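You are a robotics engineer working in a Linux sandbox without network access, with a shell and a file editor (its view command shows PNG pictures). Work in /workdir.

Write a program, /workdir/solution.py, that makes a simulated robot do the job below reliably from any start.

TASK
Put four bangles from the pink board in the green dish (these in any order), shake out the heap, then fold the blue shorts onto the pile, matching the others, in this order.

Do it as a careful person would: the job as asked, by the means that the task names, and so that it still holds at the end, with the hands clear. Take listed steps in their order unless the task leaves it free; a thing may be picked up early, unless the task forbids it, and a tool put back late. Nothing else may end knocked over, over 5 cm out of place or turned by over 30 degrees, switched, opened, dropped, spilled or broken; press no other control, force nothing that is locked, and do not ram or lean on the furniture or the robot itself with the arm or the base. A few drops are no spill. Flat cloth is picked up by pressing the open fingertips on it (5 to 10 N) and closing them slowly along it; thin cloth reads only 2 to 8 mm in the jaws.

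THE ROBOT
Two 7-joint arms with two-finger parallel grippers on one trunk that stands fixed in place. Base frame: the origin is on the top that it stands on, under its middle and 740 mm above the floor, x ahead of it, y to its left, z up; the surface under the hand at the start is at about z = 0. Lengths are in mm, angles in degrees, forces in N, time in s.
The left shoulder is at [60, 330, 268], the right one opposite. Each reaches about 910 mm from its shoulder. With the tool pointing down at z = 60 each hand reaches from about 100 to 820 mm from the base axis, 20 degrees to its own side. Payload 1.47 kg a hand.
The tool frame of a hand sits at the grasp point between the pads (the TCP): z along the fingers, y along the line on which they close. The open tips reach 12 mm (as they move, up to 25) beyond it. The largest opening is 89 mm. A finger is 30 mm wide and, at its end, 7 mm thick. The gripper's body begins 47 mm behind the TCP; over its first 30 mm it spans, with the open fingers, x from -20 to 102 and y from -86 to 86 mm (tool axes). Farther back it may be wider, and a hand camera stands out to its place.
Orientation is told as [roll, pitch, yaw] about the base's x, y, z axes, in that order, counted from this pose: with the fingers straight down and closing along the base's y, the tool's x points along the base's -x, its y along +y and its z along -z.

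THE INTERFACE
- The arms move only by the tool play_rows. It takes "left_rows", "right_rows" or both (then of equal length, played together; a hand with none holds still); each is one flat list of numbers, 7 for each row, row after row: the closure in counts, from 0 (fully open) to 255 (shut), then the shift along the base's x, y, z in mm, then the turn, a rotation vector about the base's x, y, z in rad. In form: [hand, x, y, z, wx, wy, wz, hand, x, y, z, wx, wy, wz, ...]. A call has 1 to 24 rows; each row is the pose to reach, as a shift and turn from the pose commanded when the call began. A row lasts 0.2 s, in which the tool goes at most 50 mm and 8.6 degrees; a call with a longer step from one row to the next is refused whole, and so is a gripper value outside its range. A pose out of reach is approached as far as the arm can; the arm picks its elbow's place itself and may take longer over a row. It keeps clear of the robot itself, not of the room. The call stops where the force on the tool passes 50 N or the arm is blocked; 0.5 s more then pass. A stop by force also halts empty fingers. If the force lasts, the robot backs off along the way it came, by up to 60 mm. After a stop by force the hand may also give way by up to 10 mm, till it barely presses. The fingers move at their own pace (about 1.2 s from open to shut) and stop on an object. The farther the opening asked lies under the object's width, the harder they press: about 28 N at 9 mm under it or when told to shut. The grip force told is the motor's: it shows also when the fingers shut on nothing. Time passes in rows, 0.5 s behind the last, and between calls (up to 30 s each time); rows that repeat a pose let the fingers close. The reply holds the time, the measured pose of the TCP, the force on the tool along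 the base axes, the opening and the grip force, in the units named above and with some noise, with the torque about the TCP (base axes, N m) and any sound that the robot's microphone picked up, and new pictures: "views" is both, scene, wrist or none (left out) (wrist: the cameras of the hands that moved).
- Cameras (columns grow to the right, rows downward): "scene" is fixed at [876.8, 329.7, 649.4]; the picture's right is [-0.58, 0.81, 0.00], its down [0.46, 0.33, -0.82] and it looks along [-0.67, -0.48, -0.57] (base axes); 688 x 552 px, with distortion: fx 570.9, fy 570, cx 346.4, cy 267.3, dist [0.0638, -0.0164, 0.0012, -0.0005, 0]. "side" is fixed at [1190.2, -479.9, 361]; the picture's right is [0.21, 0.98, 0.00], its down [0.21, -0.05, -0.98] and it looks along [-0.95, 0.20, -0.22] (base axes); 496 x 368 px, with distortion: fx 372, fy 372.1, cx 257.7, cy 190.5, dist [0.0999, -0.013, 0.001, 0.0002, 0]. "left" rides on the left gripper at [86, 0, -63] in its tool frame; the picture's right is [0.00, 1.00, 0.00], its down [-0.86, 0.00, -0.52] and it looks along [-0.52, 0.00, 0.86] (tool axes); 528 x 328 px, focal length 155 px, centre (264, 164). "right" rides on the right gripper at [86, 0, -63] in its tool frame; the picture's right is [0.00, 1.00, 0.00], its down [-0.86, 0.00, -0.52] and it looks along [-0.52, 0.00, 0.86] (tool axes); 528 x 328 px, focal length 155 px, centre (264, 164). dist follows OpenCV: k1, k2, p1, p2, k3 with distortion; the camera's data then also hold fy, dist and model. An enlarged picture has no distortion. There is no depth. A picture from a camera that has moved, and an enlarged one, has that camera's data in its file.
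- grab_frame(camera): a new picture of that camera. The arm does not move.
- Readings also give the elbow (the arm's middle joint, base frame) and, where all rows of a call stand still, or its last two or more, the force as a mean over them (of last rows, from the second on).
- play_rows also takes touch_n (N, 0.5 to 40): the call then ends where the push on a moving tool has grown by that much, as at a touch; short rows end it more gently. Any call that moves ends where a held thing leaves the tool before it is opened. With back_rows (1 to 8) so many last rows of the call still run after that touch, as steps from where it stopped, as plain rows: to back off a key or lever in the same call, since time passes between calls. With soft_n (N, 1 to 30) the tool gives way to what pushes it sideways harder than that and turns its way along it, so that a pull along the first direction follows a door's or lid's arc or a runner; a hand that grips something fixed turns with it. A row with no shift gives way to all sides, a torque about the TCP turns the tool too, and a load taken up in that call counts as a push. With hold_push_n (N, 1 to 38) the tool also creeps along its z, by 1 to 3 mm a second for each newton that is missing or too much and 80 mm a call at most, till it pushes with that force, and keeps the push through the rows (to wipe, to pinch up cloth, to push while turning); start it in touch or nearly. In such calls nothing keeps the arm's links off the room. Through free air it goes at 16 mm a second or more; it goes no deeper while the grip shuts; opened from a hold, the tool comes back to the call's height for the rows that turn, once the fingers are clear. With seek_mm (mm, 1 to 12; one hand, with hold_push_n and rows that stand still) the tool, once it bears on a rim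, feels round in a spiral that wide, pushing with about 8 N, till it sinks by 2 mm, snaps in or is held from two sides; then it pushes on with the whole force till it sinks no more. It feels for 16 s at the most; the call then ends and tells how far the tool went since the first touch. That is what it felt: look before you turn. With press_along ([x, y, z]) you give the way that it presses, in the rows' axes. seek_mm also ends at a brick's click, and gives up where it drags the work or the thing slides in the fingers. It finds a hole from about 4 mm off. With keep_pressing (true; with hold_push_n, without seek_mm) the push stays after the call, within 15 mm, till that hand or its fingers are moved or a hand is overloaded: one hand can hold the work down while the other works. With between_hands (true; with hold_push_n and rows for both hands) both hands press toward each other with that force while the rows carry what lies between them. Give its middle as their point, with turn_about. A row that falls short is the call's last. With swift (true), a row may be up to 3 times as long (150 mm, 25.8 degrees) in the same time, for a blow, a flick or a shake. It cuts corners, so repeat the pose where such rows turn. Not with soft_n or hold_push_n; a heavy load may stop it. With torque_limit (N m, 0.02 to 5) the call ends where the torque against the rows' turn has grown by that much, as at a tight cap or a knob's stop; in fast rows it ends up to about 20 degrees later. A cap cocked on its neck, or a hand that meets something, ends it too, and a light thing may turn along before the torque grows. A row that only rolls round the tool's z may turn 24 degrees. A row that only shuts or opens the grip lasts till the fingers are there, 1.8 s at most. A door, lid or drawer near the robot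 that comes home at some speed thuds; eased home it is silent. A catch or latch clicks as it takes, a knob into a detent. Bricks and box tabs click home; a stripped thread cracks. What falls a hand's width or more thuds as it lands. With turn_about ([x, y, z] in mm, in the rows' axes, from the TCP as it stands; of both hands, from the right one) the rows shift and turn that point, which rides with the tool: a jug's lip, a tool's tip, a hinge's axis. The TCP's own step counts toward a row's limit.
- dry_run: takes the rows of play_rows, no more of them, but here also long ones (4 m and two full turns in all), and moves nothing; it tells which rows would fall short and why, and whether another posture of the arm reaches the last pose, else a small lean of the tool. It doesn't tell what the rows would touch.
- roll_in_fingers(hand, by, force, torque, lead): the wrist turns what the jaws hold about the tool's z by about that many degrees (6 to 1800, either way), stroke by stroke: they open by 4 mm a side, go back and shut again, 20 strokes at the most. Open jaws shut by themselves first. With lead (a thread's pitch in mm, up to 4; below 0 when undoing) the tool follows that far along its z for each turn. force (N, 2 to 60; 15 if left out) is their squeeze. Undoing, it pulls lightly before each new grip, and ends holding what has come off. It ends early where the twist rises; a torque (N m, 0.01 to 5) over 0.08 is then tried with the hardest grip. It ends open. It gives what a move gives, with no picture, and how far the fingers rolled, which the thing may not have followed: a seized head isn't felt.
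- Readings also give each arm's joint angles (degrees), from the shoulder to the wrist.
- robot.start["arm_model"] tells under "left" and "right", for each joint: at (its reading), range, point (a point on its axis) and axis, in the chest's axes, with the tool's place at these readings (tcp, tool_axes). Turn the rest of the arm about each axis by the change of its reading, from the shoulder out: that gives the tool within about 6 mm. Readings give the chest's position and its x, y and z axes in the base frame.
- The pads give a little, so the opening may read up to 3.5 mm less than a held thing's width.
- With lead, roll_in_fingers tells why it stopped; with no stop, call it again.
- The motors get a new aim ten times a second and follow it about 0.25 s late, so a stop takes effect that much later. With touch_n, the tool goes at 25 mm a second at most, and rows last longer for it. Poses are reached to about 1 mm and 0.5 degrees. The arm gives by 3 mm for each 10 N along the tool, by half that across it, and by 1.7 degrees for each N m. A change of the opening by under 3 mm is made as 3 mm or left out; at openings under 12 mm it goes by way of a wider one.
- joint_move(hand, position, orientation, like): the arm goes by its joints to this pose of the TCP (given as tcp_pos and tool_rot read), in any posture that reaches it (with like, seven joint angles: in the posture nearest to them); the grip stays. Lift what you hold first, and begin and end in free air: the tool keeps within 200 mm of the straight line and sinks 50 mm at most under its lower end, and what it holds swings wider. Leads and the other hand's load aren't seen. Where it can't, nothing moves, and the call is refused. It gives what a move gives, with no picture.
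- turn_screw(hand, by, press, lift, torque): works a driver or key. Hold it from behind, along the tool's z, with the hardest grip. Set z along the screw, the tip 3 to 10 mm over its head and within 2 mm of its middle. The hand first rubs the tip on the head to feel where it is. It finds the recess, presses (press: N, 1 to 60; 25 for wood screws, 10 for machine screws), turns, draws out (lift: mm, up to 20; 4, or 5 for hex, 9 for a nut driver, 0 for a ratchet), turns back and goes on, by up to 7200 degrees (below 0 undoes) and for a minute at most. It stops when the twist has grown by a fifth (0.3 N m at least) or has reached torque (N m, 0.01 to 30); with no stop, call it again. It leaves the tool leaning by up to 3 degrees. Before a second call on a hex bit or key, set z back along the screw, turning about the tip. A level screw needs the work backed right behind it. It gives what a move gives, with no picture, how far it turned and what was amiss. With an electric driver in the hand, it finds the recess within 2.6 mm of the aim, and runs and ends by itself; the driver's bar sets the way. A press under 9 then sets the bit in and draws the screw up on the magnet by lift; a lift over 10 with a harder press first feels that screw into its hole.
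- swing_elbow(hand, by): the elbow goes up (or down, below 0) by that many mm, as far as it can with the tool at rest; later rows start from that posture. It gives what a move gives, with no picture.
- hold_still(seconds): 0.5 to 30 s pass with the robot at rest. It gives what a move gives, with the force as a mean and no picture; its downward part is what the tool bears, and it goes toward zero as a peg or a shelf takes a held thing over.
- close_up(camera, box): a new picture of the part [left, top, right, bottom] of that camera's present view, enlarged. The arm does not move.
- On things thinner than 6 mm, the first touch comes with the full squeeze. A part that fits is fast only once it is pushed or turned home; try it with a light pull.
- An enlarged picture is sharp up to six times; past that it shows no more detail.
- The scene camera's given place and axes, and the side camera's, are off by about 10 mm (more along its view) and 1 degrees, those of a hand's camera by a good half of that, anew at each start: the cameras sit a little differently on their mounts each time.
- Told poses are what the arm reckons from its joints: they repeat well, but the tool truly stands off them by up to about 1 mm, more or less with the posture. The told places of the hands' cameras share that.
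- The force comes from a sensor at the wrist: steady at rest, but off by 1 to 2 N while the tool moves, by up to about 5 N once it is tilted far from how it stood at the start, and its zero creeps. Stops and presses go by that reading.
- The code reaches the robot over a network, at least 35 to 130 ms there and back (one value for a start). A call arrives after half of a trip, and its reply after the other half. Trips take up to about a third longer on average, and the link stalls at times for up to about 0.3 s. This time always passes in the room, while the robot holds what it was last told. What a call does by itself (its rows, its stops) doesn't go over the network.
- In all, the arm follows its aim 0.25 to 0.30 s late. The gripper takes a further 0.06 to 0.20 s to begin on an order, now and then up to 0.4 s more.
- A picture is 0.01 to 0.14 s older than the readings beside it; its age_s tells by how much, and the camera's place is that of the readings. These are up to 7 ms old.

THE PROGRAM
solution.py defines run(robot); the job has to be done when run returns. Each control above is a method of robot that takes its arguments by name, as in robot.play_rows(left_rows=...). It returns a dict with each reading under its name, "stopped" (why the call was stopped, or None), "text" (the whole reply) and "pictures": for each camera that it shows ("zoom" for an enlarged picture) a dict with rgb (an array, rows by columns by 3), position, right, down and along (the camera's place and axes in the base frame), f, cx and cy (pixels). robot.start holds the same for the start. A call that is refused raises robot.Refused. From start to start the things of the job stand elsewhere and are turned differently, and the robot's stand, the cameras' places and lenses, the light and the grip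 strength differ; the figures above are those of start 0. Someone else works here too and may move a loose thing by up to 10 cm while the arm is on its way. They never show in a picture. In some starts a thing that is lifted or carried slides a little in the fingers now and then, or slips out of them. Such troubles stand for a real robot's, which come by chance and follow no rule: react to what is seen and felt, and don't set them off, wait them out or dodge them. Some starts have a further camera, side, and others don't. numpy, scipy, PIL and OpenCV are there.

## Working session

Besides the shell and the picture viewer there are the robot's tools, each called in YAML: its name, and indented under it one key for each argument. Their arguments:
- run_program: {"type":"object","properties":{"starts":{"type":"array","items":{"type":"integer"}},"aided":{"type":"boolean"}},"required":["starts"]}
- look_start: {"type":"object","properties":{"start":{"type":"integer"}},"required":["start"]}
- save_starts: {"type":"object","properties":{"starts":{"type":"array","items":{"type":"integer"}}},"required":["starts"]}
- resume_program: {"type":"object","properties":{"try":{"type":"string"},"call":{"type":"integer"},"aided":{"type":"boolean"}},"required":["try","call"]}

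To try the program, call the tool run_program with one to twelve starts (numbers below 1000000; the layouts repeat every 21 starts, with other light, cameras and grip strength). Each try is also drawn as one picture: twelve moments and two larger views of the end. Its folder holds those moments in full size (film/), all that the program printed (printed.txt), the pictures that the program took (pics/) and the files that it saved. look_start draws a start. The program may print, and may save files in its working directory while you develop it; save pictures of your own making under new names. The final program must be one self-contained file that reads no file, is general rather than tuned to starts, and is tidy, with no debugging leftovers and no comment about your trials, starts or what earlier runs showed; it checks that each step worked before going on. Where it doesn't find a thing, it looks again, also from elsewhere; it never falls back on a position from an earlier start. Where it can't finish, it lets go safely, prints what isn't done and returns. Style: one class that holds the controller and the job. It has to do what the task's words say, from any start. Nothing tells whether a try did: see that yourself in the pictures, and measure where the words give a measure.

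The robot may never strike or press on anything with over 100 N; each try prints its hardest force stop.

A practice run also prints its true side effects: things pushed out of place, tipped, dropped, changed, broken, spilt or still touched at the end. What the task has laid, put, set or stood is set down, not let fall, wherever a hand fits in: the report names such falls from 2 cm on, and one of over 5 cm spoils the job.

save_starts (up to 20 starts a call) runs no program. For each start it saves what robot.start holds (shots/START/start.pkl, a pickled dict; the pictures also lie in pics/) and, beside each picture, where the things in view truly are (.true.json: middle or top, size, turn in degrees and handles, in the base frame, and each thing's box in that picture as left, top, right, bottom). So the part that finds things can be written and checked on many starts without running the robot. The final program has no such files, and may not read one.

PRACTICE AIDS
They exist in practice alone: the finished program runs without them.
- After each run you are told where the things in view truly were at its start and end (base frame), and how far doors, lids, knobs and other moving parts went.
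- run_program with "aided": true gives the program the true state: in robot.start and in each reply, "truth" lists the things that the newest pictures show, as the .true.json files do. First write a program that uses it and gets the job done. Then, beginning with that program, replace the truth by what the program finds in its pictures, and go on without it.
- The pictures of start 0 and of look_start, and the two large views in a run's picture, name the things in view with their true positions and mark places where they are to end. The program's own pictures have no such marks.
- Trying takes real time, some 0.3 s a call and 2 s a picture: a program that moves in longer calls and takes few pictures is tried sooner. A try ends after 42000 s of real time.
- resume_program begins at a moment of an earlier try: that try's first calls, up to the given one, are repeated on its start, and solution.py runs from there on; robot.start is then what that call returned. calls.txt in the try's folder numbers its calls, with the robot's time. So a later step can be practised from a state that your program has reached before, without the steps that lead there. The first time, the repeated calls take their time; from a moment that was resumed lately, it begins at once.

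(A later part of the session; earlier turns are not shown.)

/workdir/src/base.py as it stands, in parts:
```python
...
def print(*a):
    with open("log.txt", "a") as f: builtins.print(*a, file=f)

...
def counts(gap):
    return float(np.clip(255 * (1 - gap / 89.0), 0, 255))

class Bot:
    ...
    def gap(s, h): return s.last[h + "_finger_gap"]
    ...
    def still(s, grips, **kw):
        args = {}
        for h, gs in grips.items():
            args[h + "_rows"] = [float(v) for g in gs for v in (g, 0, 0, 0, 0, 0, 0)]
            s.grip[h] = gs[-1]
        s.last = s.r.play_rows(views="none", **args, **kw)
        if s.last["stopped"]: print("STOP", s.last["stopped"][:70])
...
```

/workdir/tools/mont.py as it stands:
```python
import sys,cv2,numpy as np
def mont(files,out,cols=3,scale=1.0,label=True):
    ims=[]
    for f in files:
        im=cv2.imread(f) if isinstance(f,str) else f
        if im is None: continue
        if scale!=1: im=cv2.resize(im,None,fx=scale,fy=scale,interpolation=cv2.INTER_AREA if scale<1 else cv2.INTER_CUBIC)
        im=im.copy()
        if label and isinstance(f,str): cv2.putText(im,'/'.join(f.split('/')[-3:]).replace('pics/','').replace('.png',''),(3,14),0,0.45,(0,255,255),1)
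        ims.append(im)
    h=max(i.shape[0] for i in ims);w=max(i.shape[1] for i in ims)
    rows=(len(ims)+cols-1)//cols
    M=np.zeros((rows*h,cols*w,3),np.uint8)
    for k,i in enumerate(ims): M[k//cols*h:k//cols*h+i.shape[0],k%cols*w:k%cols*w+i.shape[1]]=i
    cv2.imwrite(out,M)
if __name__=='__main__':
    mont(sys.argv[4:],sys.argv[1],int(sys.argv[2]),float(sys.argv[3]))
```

```bash
cd /workdir; d=$(ls -d runs/* | tail -1); echo $d; sed 's/ q\[[^]]*\]//g' $d/log.txt
```

```text
runs/009_start1
begin t=26.1 | l p[331, -330, 303] f[-0.1, -0.3, -0.4] g74.7/0 | r p[350, -420, 655] f[-0.2, 0.4, -3.1] g4.8/4
A pure t=31.8 | l p[331, -330, 303] f[-0.2, -0.3, -0.2] g4.1/6
    []
A again t=32.7 | l p[331, -330, 303] f[0.0, -0.2, -0.2] g4.1/6
    []
A 240,255 t=34.2 | l p[330, -330, 303] f[0.0, -0.2, -0.3] g3.3/29
    []
open t=35.7 | l p[330, -330, 303] f[-0.1, -0.2, -0.5] g40.3/0
B moving t=42.2 | l p[331, -330, 304] f[-0.1, -0.3, -0.4] g3.7/10
    []
B wait t=43.3 | l p[331, -330, 304] f[0.0, -0.3, -0.4] g3.7/10
R again t=44.2 | r p[350, -420, 655] f[-0.1, 0.2, -3.2] g4.8/4
    []
R 245,255 t=50.3 | r p[351, -420, 657] f[-0.1, 0.2, -3.6] g4.8/4
    []
R wait t=51.6 | r p[351, -421, 657] f[-0.1, 0.1, -3.5] g4.8/4
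```

```bash
cd /workdir; cat > src/e7.py <<'E'
def run(robot):
    b = Bot(robot)
    for gs in ([250], [254], [215, 255], [240, 255], [230, 255]):
        b.still({"left": [counts(30)]}); t = b.last["time"]
        b.still({"left": gs}); print(gs, "%.1f s" % (b.last["time"] - t), b.gap("left"), b.last["left_grasp_force"])
    for gs in ([240, 255], [240, 255]):
        t = b.last["time"]
        b.still({"right": gs}); print("R", gs, "%.1f s" % (b.last["time"] - t), b.gap("right"), b.last["right_grasp_force"])
E
cat src/base.py src/e7.py > solution.py
```

```text
(no output)
```

resume_program:
  try: "008_start1"
  call: 14
  aided: true

```text
start 1: the program ran to its end; ended at 62 s after 12 calls; force stops 0; side effects: denim shorts is still touched; picture: runs/010_start1/film.png
truly, at the start (base frame, mm): bangle middle [553.0, -103.0, 13.0], turned 87.0 degrees; keep dish top [471.0, 159.0, 10.0], turned 89.0 degrees; bangle middle [424.0, -61.0, 15.0], turned -91.0 degrees; bangle middle [507.0, 18.0, 15.0], turned -91.0 degrees; bangle middle [421.0, 22.0, 15.0], turned -91.0 degrees; blue denim shorts middle [241.0, -706.0, 33.0], its own corners (two of the hem, then the upper outer ends) [[173.0, -774.0, 1.0], [288.0, -748.0, 1.0], [290.0, -682.0, 3.0], [114.0, -652.0, 6.0]], the middle of its top edge [272.0, -606.0, 1.0], 24% lying open; folded cream shorts middle [232.0, 80.0, 34.0], turned 90.0 degrees; folded black shorts middle [242.0, 81.0, 15.0], turned 88.0 degrees; pink board middle [318.0, 71.0, 3.0], turned 89.0 degrees; green dish middle [471.0, 159.0, 19.0], turned 89.0 degrees
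truly, at the end (base frame, mm): bangle middle [553.0, -103.0, 13.0], turned 87.0 degrees; keep dish top [471.0, 159.0, 10.0], turned 89.0 degrees; bangle middle [424.0, -61.0, 15.0], turned -91.0 degrees; bangle middle [507.0, 18.0, 15.0], turned -91.0 degrees; bangle middle [421.0, 22.0, 15.0], turned -91.0 degrees; blue denim shorts middle [344.0, -409.0, 76.0], its own corners (two of the hem, then the upper outer ends) [[269.0, -412.0, 22.0], [374.0, -436.0, 1.0], [331.0, -333.0, 300.0], [469.0, -292.0, 20.0]], the middle of its top edge [386.0, -337.0, 170.0], 19% lying open
```

```bash
cd /workdir; d=$(ls -d runs/* | tail -1); echo $d; sed 's/ q\[[^]]*\]//g' $d/log.txt
```

```text
runs/010_start1
[250] 1.7 s 4.1 7.3
[254] 5.7 s 3.7 9.6
[215, 255] 10.7 s 4.4 4.1
[240, 255] 1.9 s 3.3 27.4
[230, 255] 2.3 s 3.3 22.9
R [240, 255] 1.4 s 0.0 22.9
R [240, 255] 1.3 s 0.0 22.6
```

```bash
cd /workdir
ls runs/008_start9/film; python3 - <<'E'
import cv2,sys,glob
sys.path.insert(0,'tools')
from mont import mont
z=lambda im,k:cv2.convertScaleAbs(cv2.resize(im,None,fx=k,fy=k,interpolation=cv2.INTER_CUBIC),alpha=1.4)
a=cv2.imread(sorted(glob.glob('runs/008_start9/film/*'))[-1]);b=cv2.imread(sorted(glob.glob('runs/008_start1/film/*'))[-1])
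print(a.shape)
mont([z(a[150:500,0:450],1.5),z(b[150:500,0:450],1.5)],'tmp/a.png',2)
E
```

```text
00_0s.png
01_7s.png
02_12s.png
03_12s.png
04_19s.png
05_25s.png
06_29s.png
07_36s.png
08_39s.png
09_39s.png
10_46s.png
11_49s.png
(400, 640, 3)
```

View /workdir/tmp/a.png

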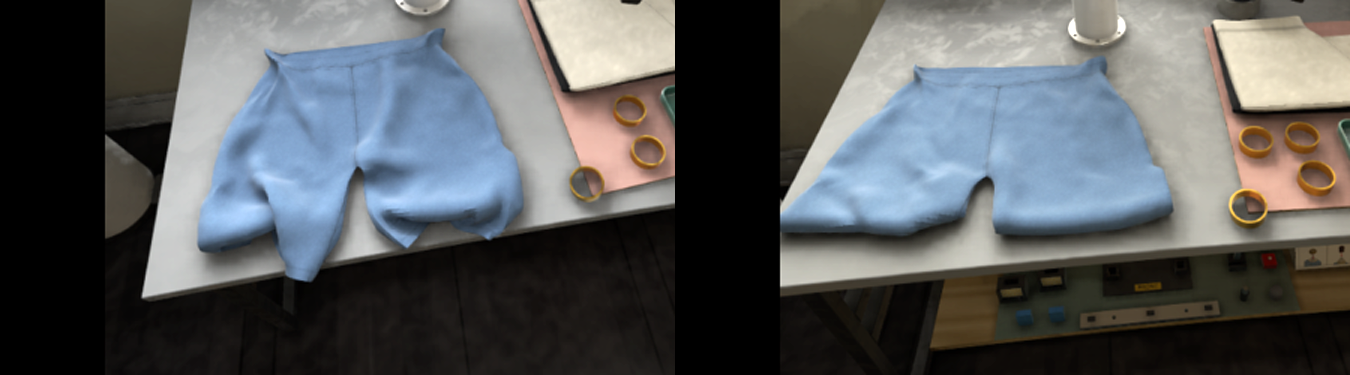

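```bash
cd /workdir; ls; ls src tools runs; cat src/base.py
```

```text
pics
runs
shots
solution.py
src
start0
tmp
tools
runs:
002_start1
003_start0
004_start0
005_start0
005_start16
005_start2
005_start3
006_start16
006_start2
006_start3
007_start1
007_start16
007_start3
007_start4
008_start1
008_start16
008_start3
008_start4
008_start7
008_start9
009_start1
010_start1

src:
base.py
e1.py
e2.py
e3.py
e4.py
e5.py
e6.py
e7.py

tools:
edges.py
kin.py
mont.py
tab.py
import numpy as np, cv2, pickle
from scipy.spatial.transform import Rotation as Rot

import builtins
def print(*a):
    with open("log.txt", "a") as f: builtins.print(*a, file=f)

DOWN = np.diag([-1.0, 1.0, -1.0])
HANDS = ("left", "right")

def ori(roll=0, pitch=0, yaw=0):
    return Rot.from_euler("xyz", [roll, pitch, yaw], degrees=True).as_matrix() @ DOWN

def aim(az, tilt, spin):
    ax = np.array([np.sin(np.radians(az)), -np.cos(np.radians(az)), 0])
    return Rot.from_rotvec(ax * np.radians(tilt)).as_matrix() @ ori(0, 0, spin)

def I(a): return np.round(np.array(a, float)).astype(int).tolist()

def counts(gap):
    return float(np.clip(255 * (1 - gap / 89.0), 0, 255))

class Bot:
    def __init__(s, robot):
        s.r = robot
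        s.last = robot.start
        s.grip = {h: (0.0 if robot.start[h + "_grasp_force"] < 1 and robot.start[h + "_finger_gap"] > 85 else 255.0 if robot.start[h+"_finger_gap"] < 20 else counts(robot.start[h+"_finger_gap"])) for h in HANDS}
        s.n = 0
    def pos(s, h): return np.array(s.last[h + "_tcp_pos"], float)
    def rot(s, h): return ori(*s.last[h + "_tool_rot"])
    def force(s, h): return np.array(s.last[h + "_force"], float)
    def gap(s, h): return s.last[h + "_finger_gap"]
    def say(s, tag="", hands=HANDS):
        L = s.last
        print(tag, "t=%.1f" % L["time"], *["| %s p%s f%s g%.1f/%.0f q%s" % (h[0], I(L[h + "_tcp_pos"]), L[h + "_force"], L[h + "_finger_gap"], L[h + "_grasp_force"], I(L[h + "_joint angles"])) for h in hands])
    def play(s, paths, views="none", **kw):
        """paths: hand -> list of (pos, R, grip)"""
        n = len(next(iter(paths.values())))
        for a in range(0, n, 24):
            args = {}
            for h, path in paths.items():
                p0, R0 = s.pos(h), s.rot(h)
                rows = []
                for p, R, g in path[a:a + 24]:
                    rows += [float(g), *map(float, p - p0), *map(float, Rot.from_matrix(R @ R0.T).as_rotvec())]
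                    s.grip[h] = g
                args[h + "_rows"] = rows
            s.last = s.r.play_rows(views=views if a + 24 >= n else "none", **args, **kw)
            if s.last["stopped"]:
                print("STOP", s.last["stopped"][:70])
                break
        return s.last
    def move(s, left=None, right=None, step=40, turn=7, hold=0, **kw):
        goals = {h: g for h, g in (("left", left), ("right", right)) if g is not None}
        n = 1
        G = {}
        for h, g in goals.items():
            p = s.pos(h) if g[0] is None else np.array(g[0], float)
            R = s.rot(h) if len(g) < 2 or g[1] is None else g[1]
            c = s.grip[h] if len(g) < 3 or g[2] is None else g[2]
            w = Rot.from_matrix(R @ s.rot(h).T).as_rotvec()
            G[h] = p, w, c
            n = max(n, int(np.ceil(np.linalg.norm(p - s.pos(h)) / step)), int(np.ceil(np.degrees(np.linalg.norm(w)) / turn)))
        paths = {}
        for h, (p, w, c) in G.items():
            paths[h] = [(s.pos(h) + (p - s.pos(h)) * t, Rot.from_rotvec(w * t).as_matrix() @ s.rot(h), c) for t in [k / n for k in range(1, n + 1)] + [1] * hold]
        return s.play(paths, **kw)
    def snap(s, cam, box=None, tag=None):
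        r = s.r.grab_frame(camera=cam) if box is None else s.r.close_up(camera=cam, box=list(box))
        p = r["pictures"]["zoom" if box is not None else cam]
        s.truth = r.get("truth")
        s.n += 1
        return p
    def shorts(s, r=None):
        T = (r or s.r.grab_frame(camera="scene")).get("truth") or []
        for t in T:
            if t["name"].startswith("blue"):
                return t
    def show(s, tag, r=None):
        t = s.shorts(r)
        if t: print(tag, "own", I(t["own_corners"]), "neck", I(t["neck"]), "open", t["lies_open"], "top", t["top_z"], "box", I(t["corners"]))
        else: print(tag, "not seen")
        return t
    def still(s, grips, **kw):
        args = {}
        for h, gs in grips.items():
            args[h + "_rows"] = [float(v) for g in gs for v in (g, 0, 0, 0, 0, 0, 0)]
            s.grip[h] = gs[-1]
        s.last = s.r.play_rows(views="none", **args, **kw)
        if s.last["stopped"]: print("STOP", s.last["stopped"][:70])
    def pinch(s, h, xy, R, gap=50, above=45, zmin=5, push=7, n=1):
        c = counts(gap)
        s.move(**{h: ([xy[0], xy[1], above], R, c)})
        s.move(**{h: ([xy[0], xy[1], zmin], R, c)}, step=10, touch_n=4); s.say("touch", [h])
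        s.still({h: [c + (255 - c) * (k + 1) / n for k in range(n)]}, hold_push_n=push); s.say("pinched", [h])
    def home(s):
        q = np.array(s.last["right_joint angles"])
        like = [-58, -28, 25, 120, 12, 85, 145]
        if np.abs(q - like).max() > 45:
            s.last = s.r.joint_move(hand="right", position=[400, -470, 340], orientation=[0, 0, 0], like=like); s.say("joint", ["right"])

def which(robot):
    key = I(robot.start["pictures"]["scene"]["position"])
    T = {0:(876,329),1:(1043,-297),2:(858,-542),3:(752,-605),4:(780,-446),5:(755,334),6:(687,-925),7:(804,-461),8:(1015,-163),9:(879,-343),10:(1001,-700),11:(1215,164),12:(847,240),13:(881,134),14:(1028,-487),15:(1040,-2),16:(857,87),17:(858,238),18:(1154,-987),19:(846,264)}
    return min(T, key=lambda k: abs(T[k][0] - key[0]) + abs(T[k][1] - key[1]))
```

```bash
cd /workdir; cat src/e6.py; cat tools/edges.py; cat tools/mont.py; cat tools/kin.py; cat tools/tab.py
```

```text
def run(robot):
    b = Bot(robot)
    v = which(robot)
    t = b.shorts(robot.start)
    b.home()
    W = np.array(t["own_corners"][3]); N = np.array(t["neck"])
    yaw = np.degrees(np.arctan2(*(N - W)[1::-1])) - 12.3
    Q = Rot.from_euler("z", yaw - 3, degrees=True).as_matrix()
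    gap, d, n = {1: (50, 25, 1), 3: (62, 33, 1), 4: (62, 33, 3), 16: (50, 25, 3), 7: (74, 30, 1), 9: (50, 34, 1)}[v]
    xy = W + Q @ [d, -3, 0]
    R = ori(0, 0, yaw + 177)
    b.move(left=([470, -120, 380], aim(-90, 90, 90)), right=([300, -560, 250], ori(0, 0, 90), counts(gap)), step=48, turn=8.3)
    b.move(right=([xy[0], xy[1], 120], R), step=48, turn=8.3); b.say()
    b.pinch("right", xy, R, gap=gap, n=n)
    b.snap("right")
    b.move(right=([xy[0] + 30, xy[1], 150], None), step=45); b.say("lifted", ["right"])
    b.move(right=([260, -560, 450], ori(0, 0, 140)), step=48)
    b.move(right=([350, -420, 655], aim(0, 22, 95)), step=45, hold=4); b.say("hung", ["right"])
    if b.gap("right") < 1: return
    t = b.show("hang", b.r.grab_frame(camera="left"))
    W2 = np.array(t["own_corners"][2])
    R = aim(-90, 78, 90); d = R[:, 2]
    b.move(left=(W2 - 100 * d, R, counts(75)), hold=1, step=48); b.say("", ["left"])
    t = b.show("hang", b.r.grab_frame(camera="left"))
    W2 = np.array(t["own_corners"][2])
    b.move(left=(W2 + 15 * d, R), step=30, hold=1); b.snap("left")
    b.still({"left": [255]}); b.say("closed", ["left"]); b.snap("left")
    if b.gap("left") < 1: return
    yl = -300
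    b.move(left=([420, yl, 520], aim(-90, 70, 90)), right=([420, yl - 320, 520], aim(-30, 30, 180)), step=40); b.say()
    for k in range(7):
        b.move(right=(b.pos("right") + [0, -12, 0],)); b.say("stretch")
        if b.force("right")[1] - b.force("left")[1] > 5: break
    b.show("two"); b.snap("side")
    if min(b.gap("left"), b.gap("right")) < 1: return
    P = {h: (b.pos(h), b.rot(h)) for h in HANDS}
    b.play({h: [(P[h][0] + [dx, 0, dz], P[h][1], 255) for dx, dz in ((30, 0), (-30, -40), (30, 0), (-30, -40), (30, 0), (-30, -40), (0, 0), (0, 0), (0, 0))] for h in HANDS}, swift=True); b.say("shaken")
    b.snap("side")
    if min(b.gap("left"), b.gap("right")) < 1: return
    yl, yr = P["left"][0][1], P["right"][0][1]
    b.move(left=([560, yl, 440], aim(-75, 70, 95)), right=([560, yr, 440], aim(-30, 30, 190)), step=30); b.say()
    b.move(left=([400, yl, 200], aim(-85, 55, 90)), right=([400, yr, 200], aim(0, 0, 210)), step=40); b.say()
    b.snap("side")
    b.move(left=([200, yl, 45], aim(-90, 45, 90)), right=([200, yr, 40], aim(0, 0, 220)), step=40); b.say()
    b.show("laid"); b.snap("side")
    b.still({h: [counts(50)] for h in HANDS})
    b.move(left=([200, yl + 60, 130], None), right=([200, yr, 150], None), step=48)
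    b.move(left=([350, -20, 300], aim(-90, 20, 90)), step=48)
    b.move(right=([340, (yl + yr) / 2, 400], aim(0, 31, 180), 0), hold=1, step=48); b.say()
    b.show("flat", b.r.grab_frame(camera="right"))
import pickle,numpy as np,cv2,json,sys
sys.path.insert(0,'tools')
from mont import mont
def proj(c,P):
    d=P-c['position'];x=d@c['right'];y=d@c['down'];z=d@c['along']
    x=x/z;y=y/z
    if 'dist' in c:
        k1,k2,p1,p2,k3=c['dist'];r=x*x+y*y;f=1+k1*r+k2*r*r+k3*r**3
        x,y=x*f+2*p1*x*y+p2*(r+2*x*x),y*f+p1*(r+2*y*y)+2*p2*x*y
    return x*c['f']+c['cx'],y*c.get('fy',c['f'])+c['cy'],z
def ortho(c,x0,x1,y0,y1,res=2,z=0):
    X,Y=np.meshgrid(np.arange(x0,x1,res),np.arange(y0,y1,res),indexing='ij')
    u,v,w=proj(c,np.stack([X,Y,0*X+z],-1).astype(float))
    u[w<=0]=-1
    return cv2.remap(c['rgb'][...,::-1],u.astype('f'),v.astype('f'),cv2.INTER_LINEAR)
if __name__=='__main__':
    ims=[]
    for s in range(20):
        st=pickle.load(open(f'shots/{s}/start.pkl','rb'))
        im=ortho(st['pictures']['scene'],-200,700,-1100,500,4).copy()
        for y in range(-1000,500,100): cv2.line(im,((y+1100)//4,215),((y+1100)//4,225),(0,255,255))
        cv2.line(im,(0,200),(30,200),(0,0,255));cv2.line(im,(50,0),(50,225),(0,0,255))
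        cv2.putText(im,str(s),(3,14),0,.5,(0,255,255));ims.append(im)
    mont(ims,'tmp/a.png',4)
import sys,cv2,numpy as np
def mont(files,out,cols=3,scale=1.0,label=True):
    ims=[]
    for f in files:
        im=cv2.imread(f) if isinstance(f,str) else f
        if im is None: continue
        if scale!=1: im=cv2.resize(im,None,fx=scale,fy=scale,interpolation=cv2.INTER_AREA if scale<1 else cv2.INTER_CUBIC)
        im=im.copy()
        if label and isinstance(f,str): cv2.putText(im,'/'.join(f.split('/')[-3:]).replace('pics/','').replace('.png',''),(3,14),0,0.45,(0,255,255),1)
        ims.append(im)
    h=max(i.shape[0] for i in ims);w=max(i.shape[1] for i in ims)
    rows=(len(ims)+cols-1)//cols
    M=np.zeros((rows*h,cols*w,3),np.uint8)
    for k,i in enumerate(ims): M[k//cols*h:k//cols*h+i.shape[0],k%cols*w:k%cols*w+i.shape[1]]=i
    cv2.imwrite(out,M)
if __name__=='__main__':
    mont(sys.argv[4:],sys.argv[1],int(sys.argv[2]),float(sys.argv[3]))
import numpy as np,pickle
from scipy.spatial.transform import Rotation as Rot
from scipy.optimize import least_squares
M=pickle.load(open('/workdir/shots/0/start.pkl','rb'))['arm_model']
DOWN=np.diag([-1.,1,-1])
def ori(r=0,p=0,y=0): return Rot.from_euler('xyz',[r,p,y],degrees=True).as_matrix()@DOWN
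def fk(h,q):
    m=M[h];R=np.eye(3);t=np.zeros(3);pts=[]
    for i in range(7):
        p=np.array(m['point'][i]);a=np.array(m['axis'][i])
        pts.append(R@p+t+[0,0,267.7])
        Ri=Rot.from_rotvec(a/np.linalg.norm(a)*np.radians(q[i]-m['at'][i])).as_matrix()
        t=R@(p-Ri@p)+t;R=R@Ri
    return R@np.array(m['tcp'])+t+[0,0,267.7],R@np.array(m['tool_axes']).T,pts
def ik(h,p,R,q0,w=0.02):
    lo,hi=np.array(M[h]['range']).T
    def f(q):
        P,Q,_=fk(h,q)
        return np.r_[P-p,Rot.from_matrix(Q@R.T).as_rotvec()*300,w*(q-q0),w*q[2]]
    r=least_squares(f,np.clip(q0,lo+1,hi-1),bounds=(lo,hi))
    return r.x,np.linalg.norm(r.fun[:6])
def aim(az,tilt,spin):
    """fingers lean by tilt toward azimuth az; spin = yaw of the upright tool"""
    ax=np.array([np.sin(np.radians(az)),-np.cos(np.radians(az)),0])
    return Rot.from_rotvec(ax*np.radians(tilt)).as_matrix()@ori(0,0,spin)
if __name__=='__main__':
    np.set_printoptions(precision=0,suppress=True)
    for h,p,R in [('left',[449,0,447],ori(-78,0,0)),('left',[450,-330,350],aim(-90,60,90)),('left',[450,-250,560],aim(-90,60,90)),('left',[580,-330,500],aim(-90,70,90)),('left',[580,-330,500],aim(-55,75,90)),('left',[400,-330,250],aim(-90,50,90)),('left',[200,-330,30],aim(-90,45,90)),('left',[200,-330,30],aim(-120,45,90)),
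      ('right',[450,-400,660],aim(0,50,0)),('right',[580,-700,500],aim(0,40,90)),('right',[200,-700,30],aim(0,0,90)),('right',[200,-330,30],aim(0,0,90)),('right',[160,-300,30],aim(0,0,0)),('right',[130,-100,70],aim(0,0,0))]:
        q,e=ik(h,np.array(p),R,np.array(M[h]['at']))
        print(h,p,'err %.1f'%e,q,'elbow',fk(h,q)[2][3],'wrist',fk(h,q)[2][4])
import json,glob,pickle,sys,numpy as np
for s in sorted(int(p.split('/')[1]) for p in glob.glob('shots/*')):
    T={}
    B=[]
    for f in glob.glob(f'shots/{s}/pics/*.true.json'):
        for t in json.load(open(f))['things']:
            if t['name']=='bangle':
                if t['centre'] not in [b['centre'] for b in B]: B.append(t)
            else: T[t['name']]=t
    st=pickle.load(open(f'shots/{s}/start.pkl','rb'))
    h=T['blue denim shorts']
    I=lambda a: np.array(a).astype(int).tolist()
    print(s,'cams',list(st['pictures']),'scene',I(st['pictures']['scene']['position']))
    print('  heap',I(h['centre']),'top',h['top_z'],'own',I(h['own_corners']),'neck',I(h['neck']),h['lies_open'])
    print('  ',[(k.split()[-2],I(v['centre']),v['yaw']) for k,v in T.items() if 'yaw' in v and 'centre' in v])
    print('  bang',[(I(b['centre']),b['tilt']) for b in B])
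```

View /workdir/start0/pics/000_scene.png

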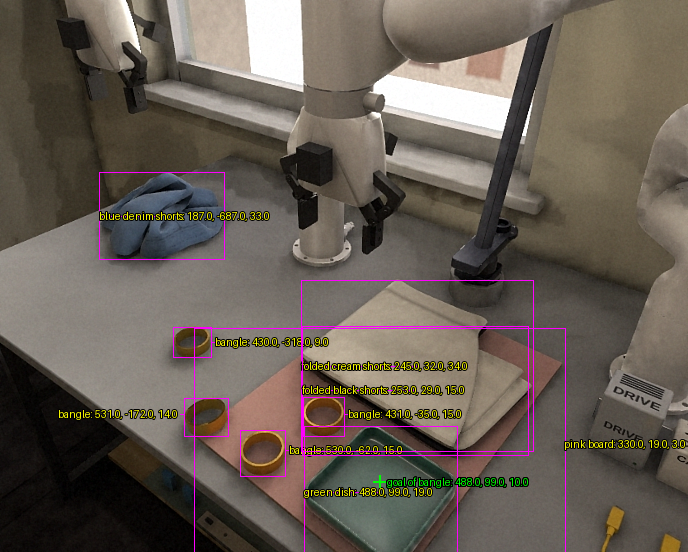

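```bash
cd /workdir; cat shots/0/pics/*scene*.true.json | python3 -c "
import json,sys
d=json.load(sys.stdin)
for t in d['things']: print(json.dumps(t)[:900])
print([k for k in d])"; ls runs/008_start1 runs/008_start1/pics runs/008_start1/film; cat runs/008_start1/log.txt
```

```text
{"name": "bangle", "centre": [531.0, -172.0, 14.0], "size": [58.0, 57.0, 18.0], "yaw": 71.0, "tilt": 10, "foot_top_z": [-1.0, 29.0], "box": [184, 398, 228, 436]}
{"name": "keep dish", "top": [488.0, 99.0, 10.0], "size": [137.0, 137.0], "yaw": 86.0}
{"name": "bangle", "centre": [431.0, -35.0, 15.0], "size": [58.0, 57.0, 18.0], "yaw": -94.0, "tilt": 0, "foot_top_z": [6.0, 24.0], "box": [303, 397, 344, 436]}
{"name": "bangle", "centre": [530.0, -62.0, 15.0], "size": [58.0, 57.0, 18.0], "yaw": 27.0, "tilt": 0, "foot_top_z": [6.0, 24.0], "box": [240, 430, 285, 476]}
{"name": "bangle", "centre": [430.0, -318.0, 9.0], "size": [58.0, 57.0, 18.0], "yaw": 39.0, "tilt": 0, "foot_top_z": [0.0, 18.0], "box": [173, 327, 211, 357]}
{"name": "blue denim shorts", "centre": [187.0, -687.0, 33.0], "corners": [[340.0, -646.0, 15.0], [138.0, -562.0, 5.0], [26.0, -744.0, 4.0], [280.0, -796.0, 6.0]], "top_z": 113.0, "own_corners": [[115.0, -749.0, 1.0], [232.0, -732.0, 1.0], [238.0, -666.0, 3.0], [64.0, -624.0, 6.0]], "lies_open": 0.24, "neck": [225.0, -589.0, 1.0], "box": [99, 172, 224, 259]}
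{"name": "folded cream shorts", "centre": [245.0, 32.0, 34.0], "size": [319.0, 280.0, 19.0], "yaw": 88.0, "tilt": 0, "foot_top_z": [25.0, 43.0], "box": [301, 280, 533, 451]}
{"name": "pink board", "centre": [330.0, 19.0, 3.0], "size": [340.0, 480.0, 6.0], "yaw": 86.0, "tilt": 0, "foot_top_z": [0.0, 6.0], "box": [194, 328, 565, 556]}
{"name": "folded black shorts", "centre": [253.0, 29.0, 15.0], "size": [319.0, 280.0, 19.0], "yaw": 85.0, "tilt": 0, "foot_top_z": [4.0, 26.0], "box": [302, 326, 528, 455]}
{"name": "green dish", "centre": [488.0, 99.0, 19.0], "size": [145.0, 145.0, 25.0], "yaw": 86.0, "tilt": 0, "foot_top_z": [6.0, 31.0], "box": [304, 426, 457, 555]}
['time_s', 'things']
runs/008_start1:
calls.txt
film
film.png
log.txt
pics
printed.txt
solution.py

runs/008_start1/film:
00_0s.png
01_7s.png
02_15s.png
03_22s.png
04_32s.png
05_37s.png
06_37s.png
07_40s.png
08_47s.png
09_50s.png
10_56s.png
11_59s.png

runs/008_start1/pics:
000_left.json
000_left.png
000_right.json
000_right.png
000_scene.json
000_scene.png
000_side.json
000_side.png
008_right.json
008_right.png
013_left.json
013_left.png
015_left.json
015_left.png
017_left.json
017_left.png
020_left.json
020_left.png
028_scene.json
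028_scene.png
029_side.json
029_side.png
031_side.json
031_side.png
035_side.json
035_side.png
037_scene.json
037_scene.png
038_side.json
038_side.png
044_right.json
044_right.png
 t=6.6 | l p[470, -120, 380] f[-0.1, -0.3, -0.4] g88.8/0 q[36, 5, -6, 119, 108, 66, -128] | r p[139, -655, 121] f[0.1, 0.2, -0.1] g50.0/0 q[-49, -19, -28, 153, -12, 44, -68]
STOP stopped in row 4 (right hand): the force on the tool changed by as muc
touch t=9.5 | r p[140, -655, 28] f[-0.3, -0.6, 2.2] g50.0/1 q[-44, 0, -32, 157, 0, 22, -77]
pinched t=15.2 | r p[140, -656, 29] f[0.6, -0.2, 7.2] g6.3/8 q[-44, 0, -32, 157, 0, 23, -77]
lifted t=16.7 | r p[168, -652, 148] f[0.4, -0.2, -0.6] g4.8/4 q[-45, -21, -26, 150, -12, 50, -63]
hung t=21.9 | r p[350, -421, 655] f[-0.2, 0.1, -3.1] g4.8/4 q[-54, -20, 14, 64, 21, 117, 57]
hang own [[343, -413, 207], [338, -523, 9], [310, -311, 310], [348, -388, 636]] neck [301, -382, 443] open 0.15 top 646.0 box [[432, -363, 185], [310, -311, 310], [235, -513, 159], [375, -535, 112]]
 t=23.9 | l p[310, -214, 330] f[0.0, -0.2, -0.4] g74.7/0 q[49, -2, 9, 127, 120, 37, -133]
hang own [[361, -423, 207], [358, -534, 11], [330, -316, 306], [348, -388, 635]] neck [311, -382, 440] open 0.15 top 646.0 box [[471, -471, 100], [330, -316, 306], [249, -467, 154], [360, -559, 26]]
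closed t=31.8 | l p[331, -330, 303] f[-0.2, -0.3, -0.2] g4.1/6 q[54, 21, 12, 102, 123, 29, -137]
 t=35.5 | l p[420, -300, 520] f[-0.1, -1.0, -2.6] g4.1/5 q[50, 17, 4, 78, 62, 38, -71] | r p[420, -620, 521] f[-0.1, 0.4, -1.1] g4.8/4 q[-43, -20, 1, 100, 7, 70, -42]
stretch t=36.4 | l p[420, -300, 519] f[-0.1, -1.0, -2.3] g4.1/6 q[51, 17, 4, 78, 62, 38, -71] | r p[420, -632, 520] f[-0.1, 1.1, -1.1] g4.8/4 q[-43, -18, 0, 98, 7, 70, -43]
stretch t=37.3 | l p[419, -300, 519] f[-0.1, -1.8, -2.4] g4.1/5 q[51, 17, 4, 78, 62, 38, -71] | r p[420, -644, 521] f[0.0, 1.3, -1.1] g4.8/4 q[-43, -17, -1, 97, 7, 71, -44]
stretch t=38.2 | l p[420, -300, 519] f[-0.2, -1.5, -2.1] g4.1/6 q[51, 17, 4, 78, 62, 38, -71] | r p[420, -656, 520] f[0.0, 1.2, -1.4] g4.8/4 q[-43, -15, -2, 96, 8, 71, -46]
stretch t=39.1 | l p[419, -301, 519] f[0.0, -2.6, -2.2] g4.1/6 q[51, 17, 4, 78, 62, 38, -71] | r p[420, -668, 521] f[-0.1, 2.3, -1.2] g4.8/4 q[-44, -14, -3, 94, 8, 71, -47]
stretch t=40.0 | l p[419, -302, 519] f[0.0, -3.9, -2.2] g4.1/5 q[51, 17, 4, 78, 62, 38, -71] | r p[420, -679, 520] f[-0.3, 3.5, -1.2] g4.8/5 q[-44, -12, -4, 92, 8, 71, -48]
two own [[465, -716, 65], [429, -263, 41], [420, -321, 518], [396, -685, 499]] neck [391, -490, 482] open 0.14 top 518.0 box [[476, -756, 182], [458, -259, 137], [402, -256, 97], [420, -736, 52]]
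shaken t=42.8 | l p[419, -301, 519] f[-0.1, -3.2, -2.0] g4.1/5 q[52, 17, 3, 78, 63, 38, -72] | r p[420, -679, 521] f[-0.2, 3.2, -1.3] g4.8/4 q[-42, -12, -5, 92, 8, 71, -48]
 t=45.0 | l p[559, -302, 440] f[0.1, -3.4, -1.8] g4.1/6 q[47, 34, 2, 66, 64, 27, -81] | r p[561, -679, 439] f[-0.2, 3.6, -1.1] g4.8/4 q[-36, 4, 0, 89, 4, 57, -47]
 t=47.4 | l p[400, -301, 201] f[0.3, -3.9, -1.0] g4.1/5 q[53, 30, 10, 98, 84, 16, -107] | r p[400, -679, 200] f[0.2, 3.6, -0.7] g4.8/4 q[-41, 5, -5, 116, 0, 59, -76]
 t=49.6 | l p[201, -302, 47] f[-0.1, -5.6, -0.2] g4.1/6 q[74, 38, 8, 101, 128, 5, -139] | r p[199, -677, 40] f[0.6, 5.3, 0.1] g4.8/5 q[-52, 4, -16, 148, 2, 28, -110]
laid own [[486, -734, 2], [481, -244, 2], [202, -320, 37], [171, -683, 30]] neck [174, -485, 14] open 0.74 top 37.0 box [[552, -220, 18], [200, -306, 19], [171, -683, 30], [516, -801, 9]]
 t=58.9 | l p[350, -21, 300] f[0.0, -0.1, -0.2] g49.6/0 q[35, -16, 8, 126, 20, 57, -56] | r p[340, -491, 400] f[-0.2, 0.3, -0.2] g88.8/0 q[-49, -50, 3, 138, 26, 71, -50]
flat own [[486, -734, 2], [481, -244, 2], [182, -324, 27], [162, -683, 8]] neck [172, -487, 2] open 0.75 top 36.0 box [[552, -220, 18], [182, -314, 23], [166, -689, 15], [517, -801, 8]]
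```

```bash
cd /workdir; python3 tools/mont.py tmp/a.png 3 1 runs/008_start{1,3,4,7,9,16}/pics/04[0-9]_right.png; python3 tools/mont.py tmp/b.png 3 1 runs/008_start{1,3,4,7,9,16}/film/11_*.png
```

```text
[ WARN:0@0.022] global loadsave.cpp:275 findDecoder imread_('runs/008_start7/pics/04[0-9]_right.png'): can't open/read file: check file path/integrity
[ WARN:0@0.022] global loadsave.cpp:275 findDecoder imread_('runs/008_start9/pics/04[0-9]_right.png'): can't open/read file: check file path/integrity
```

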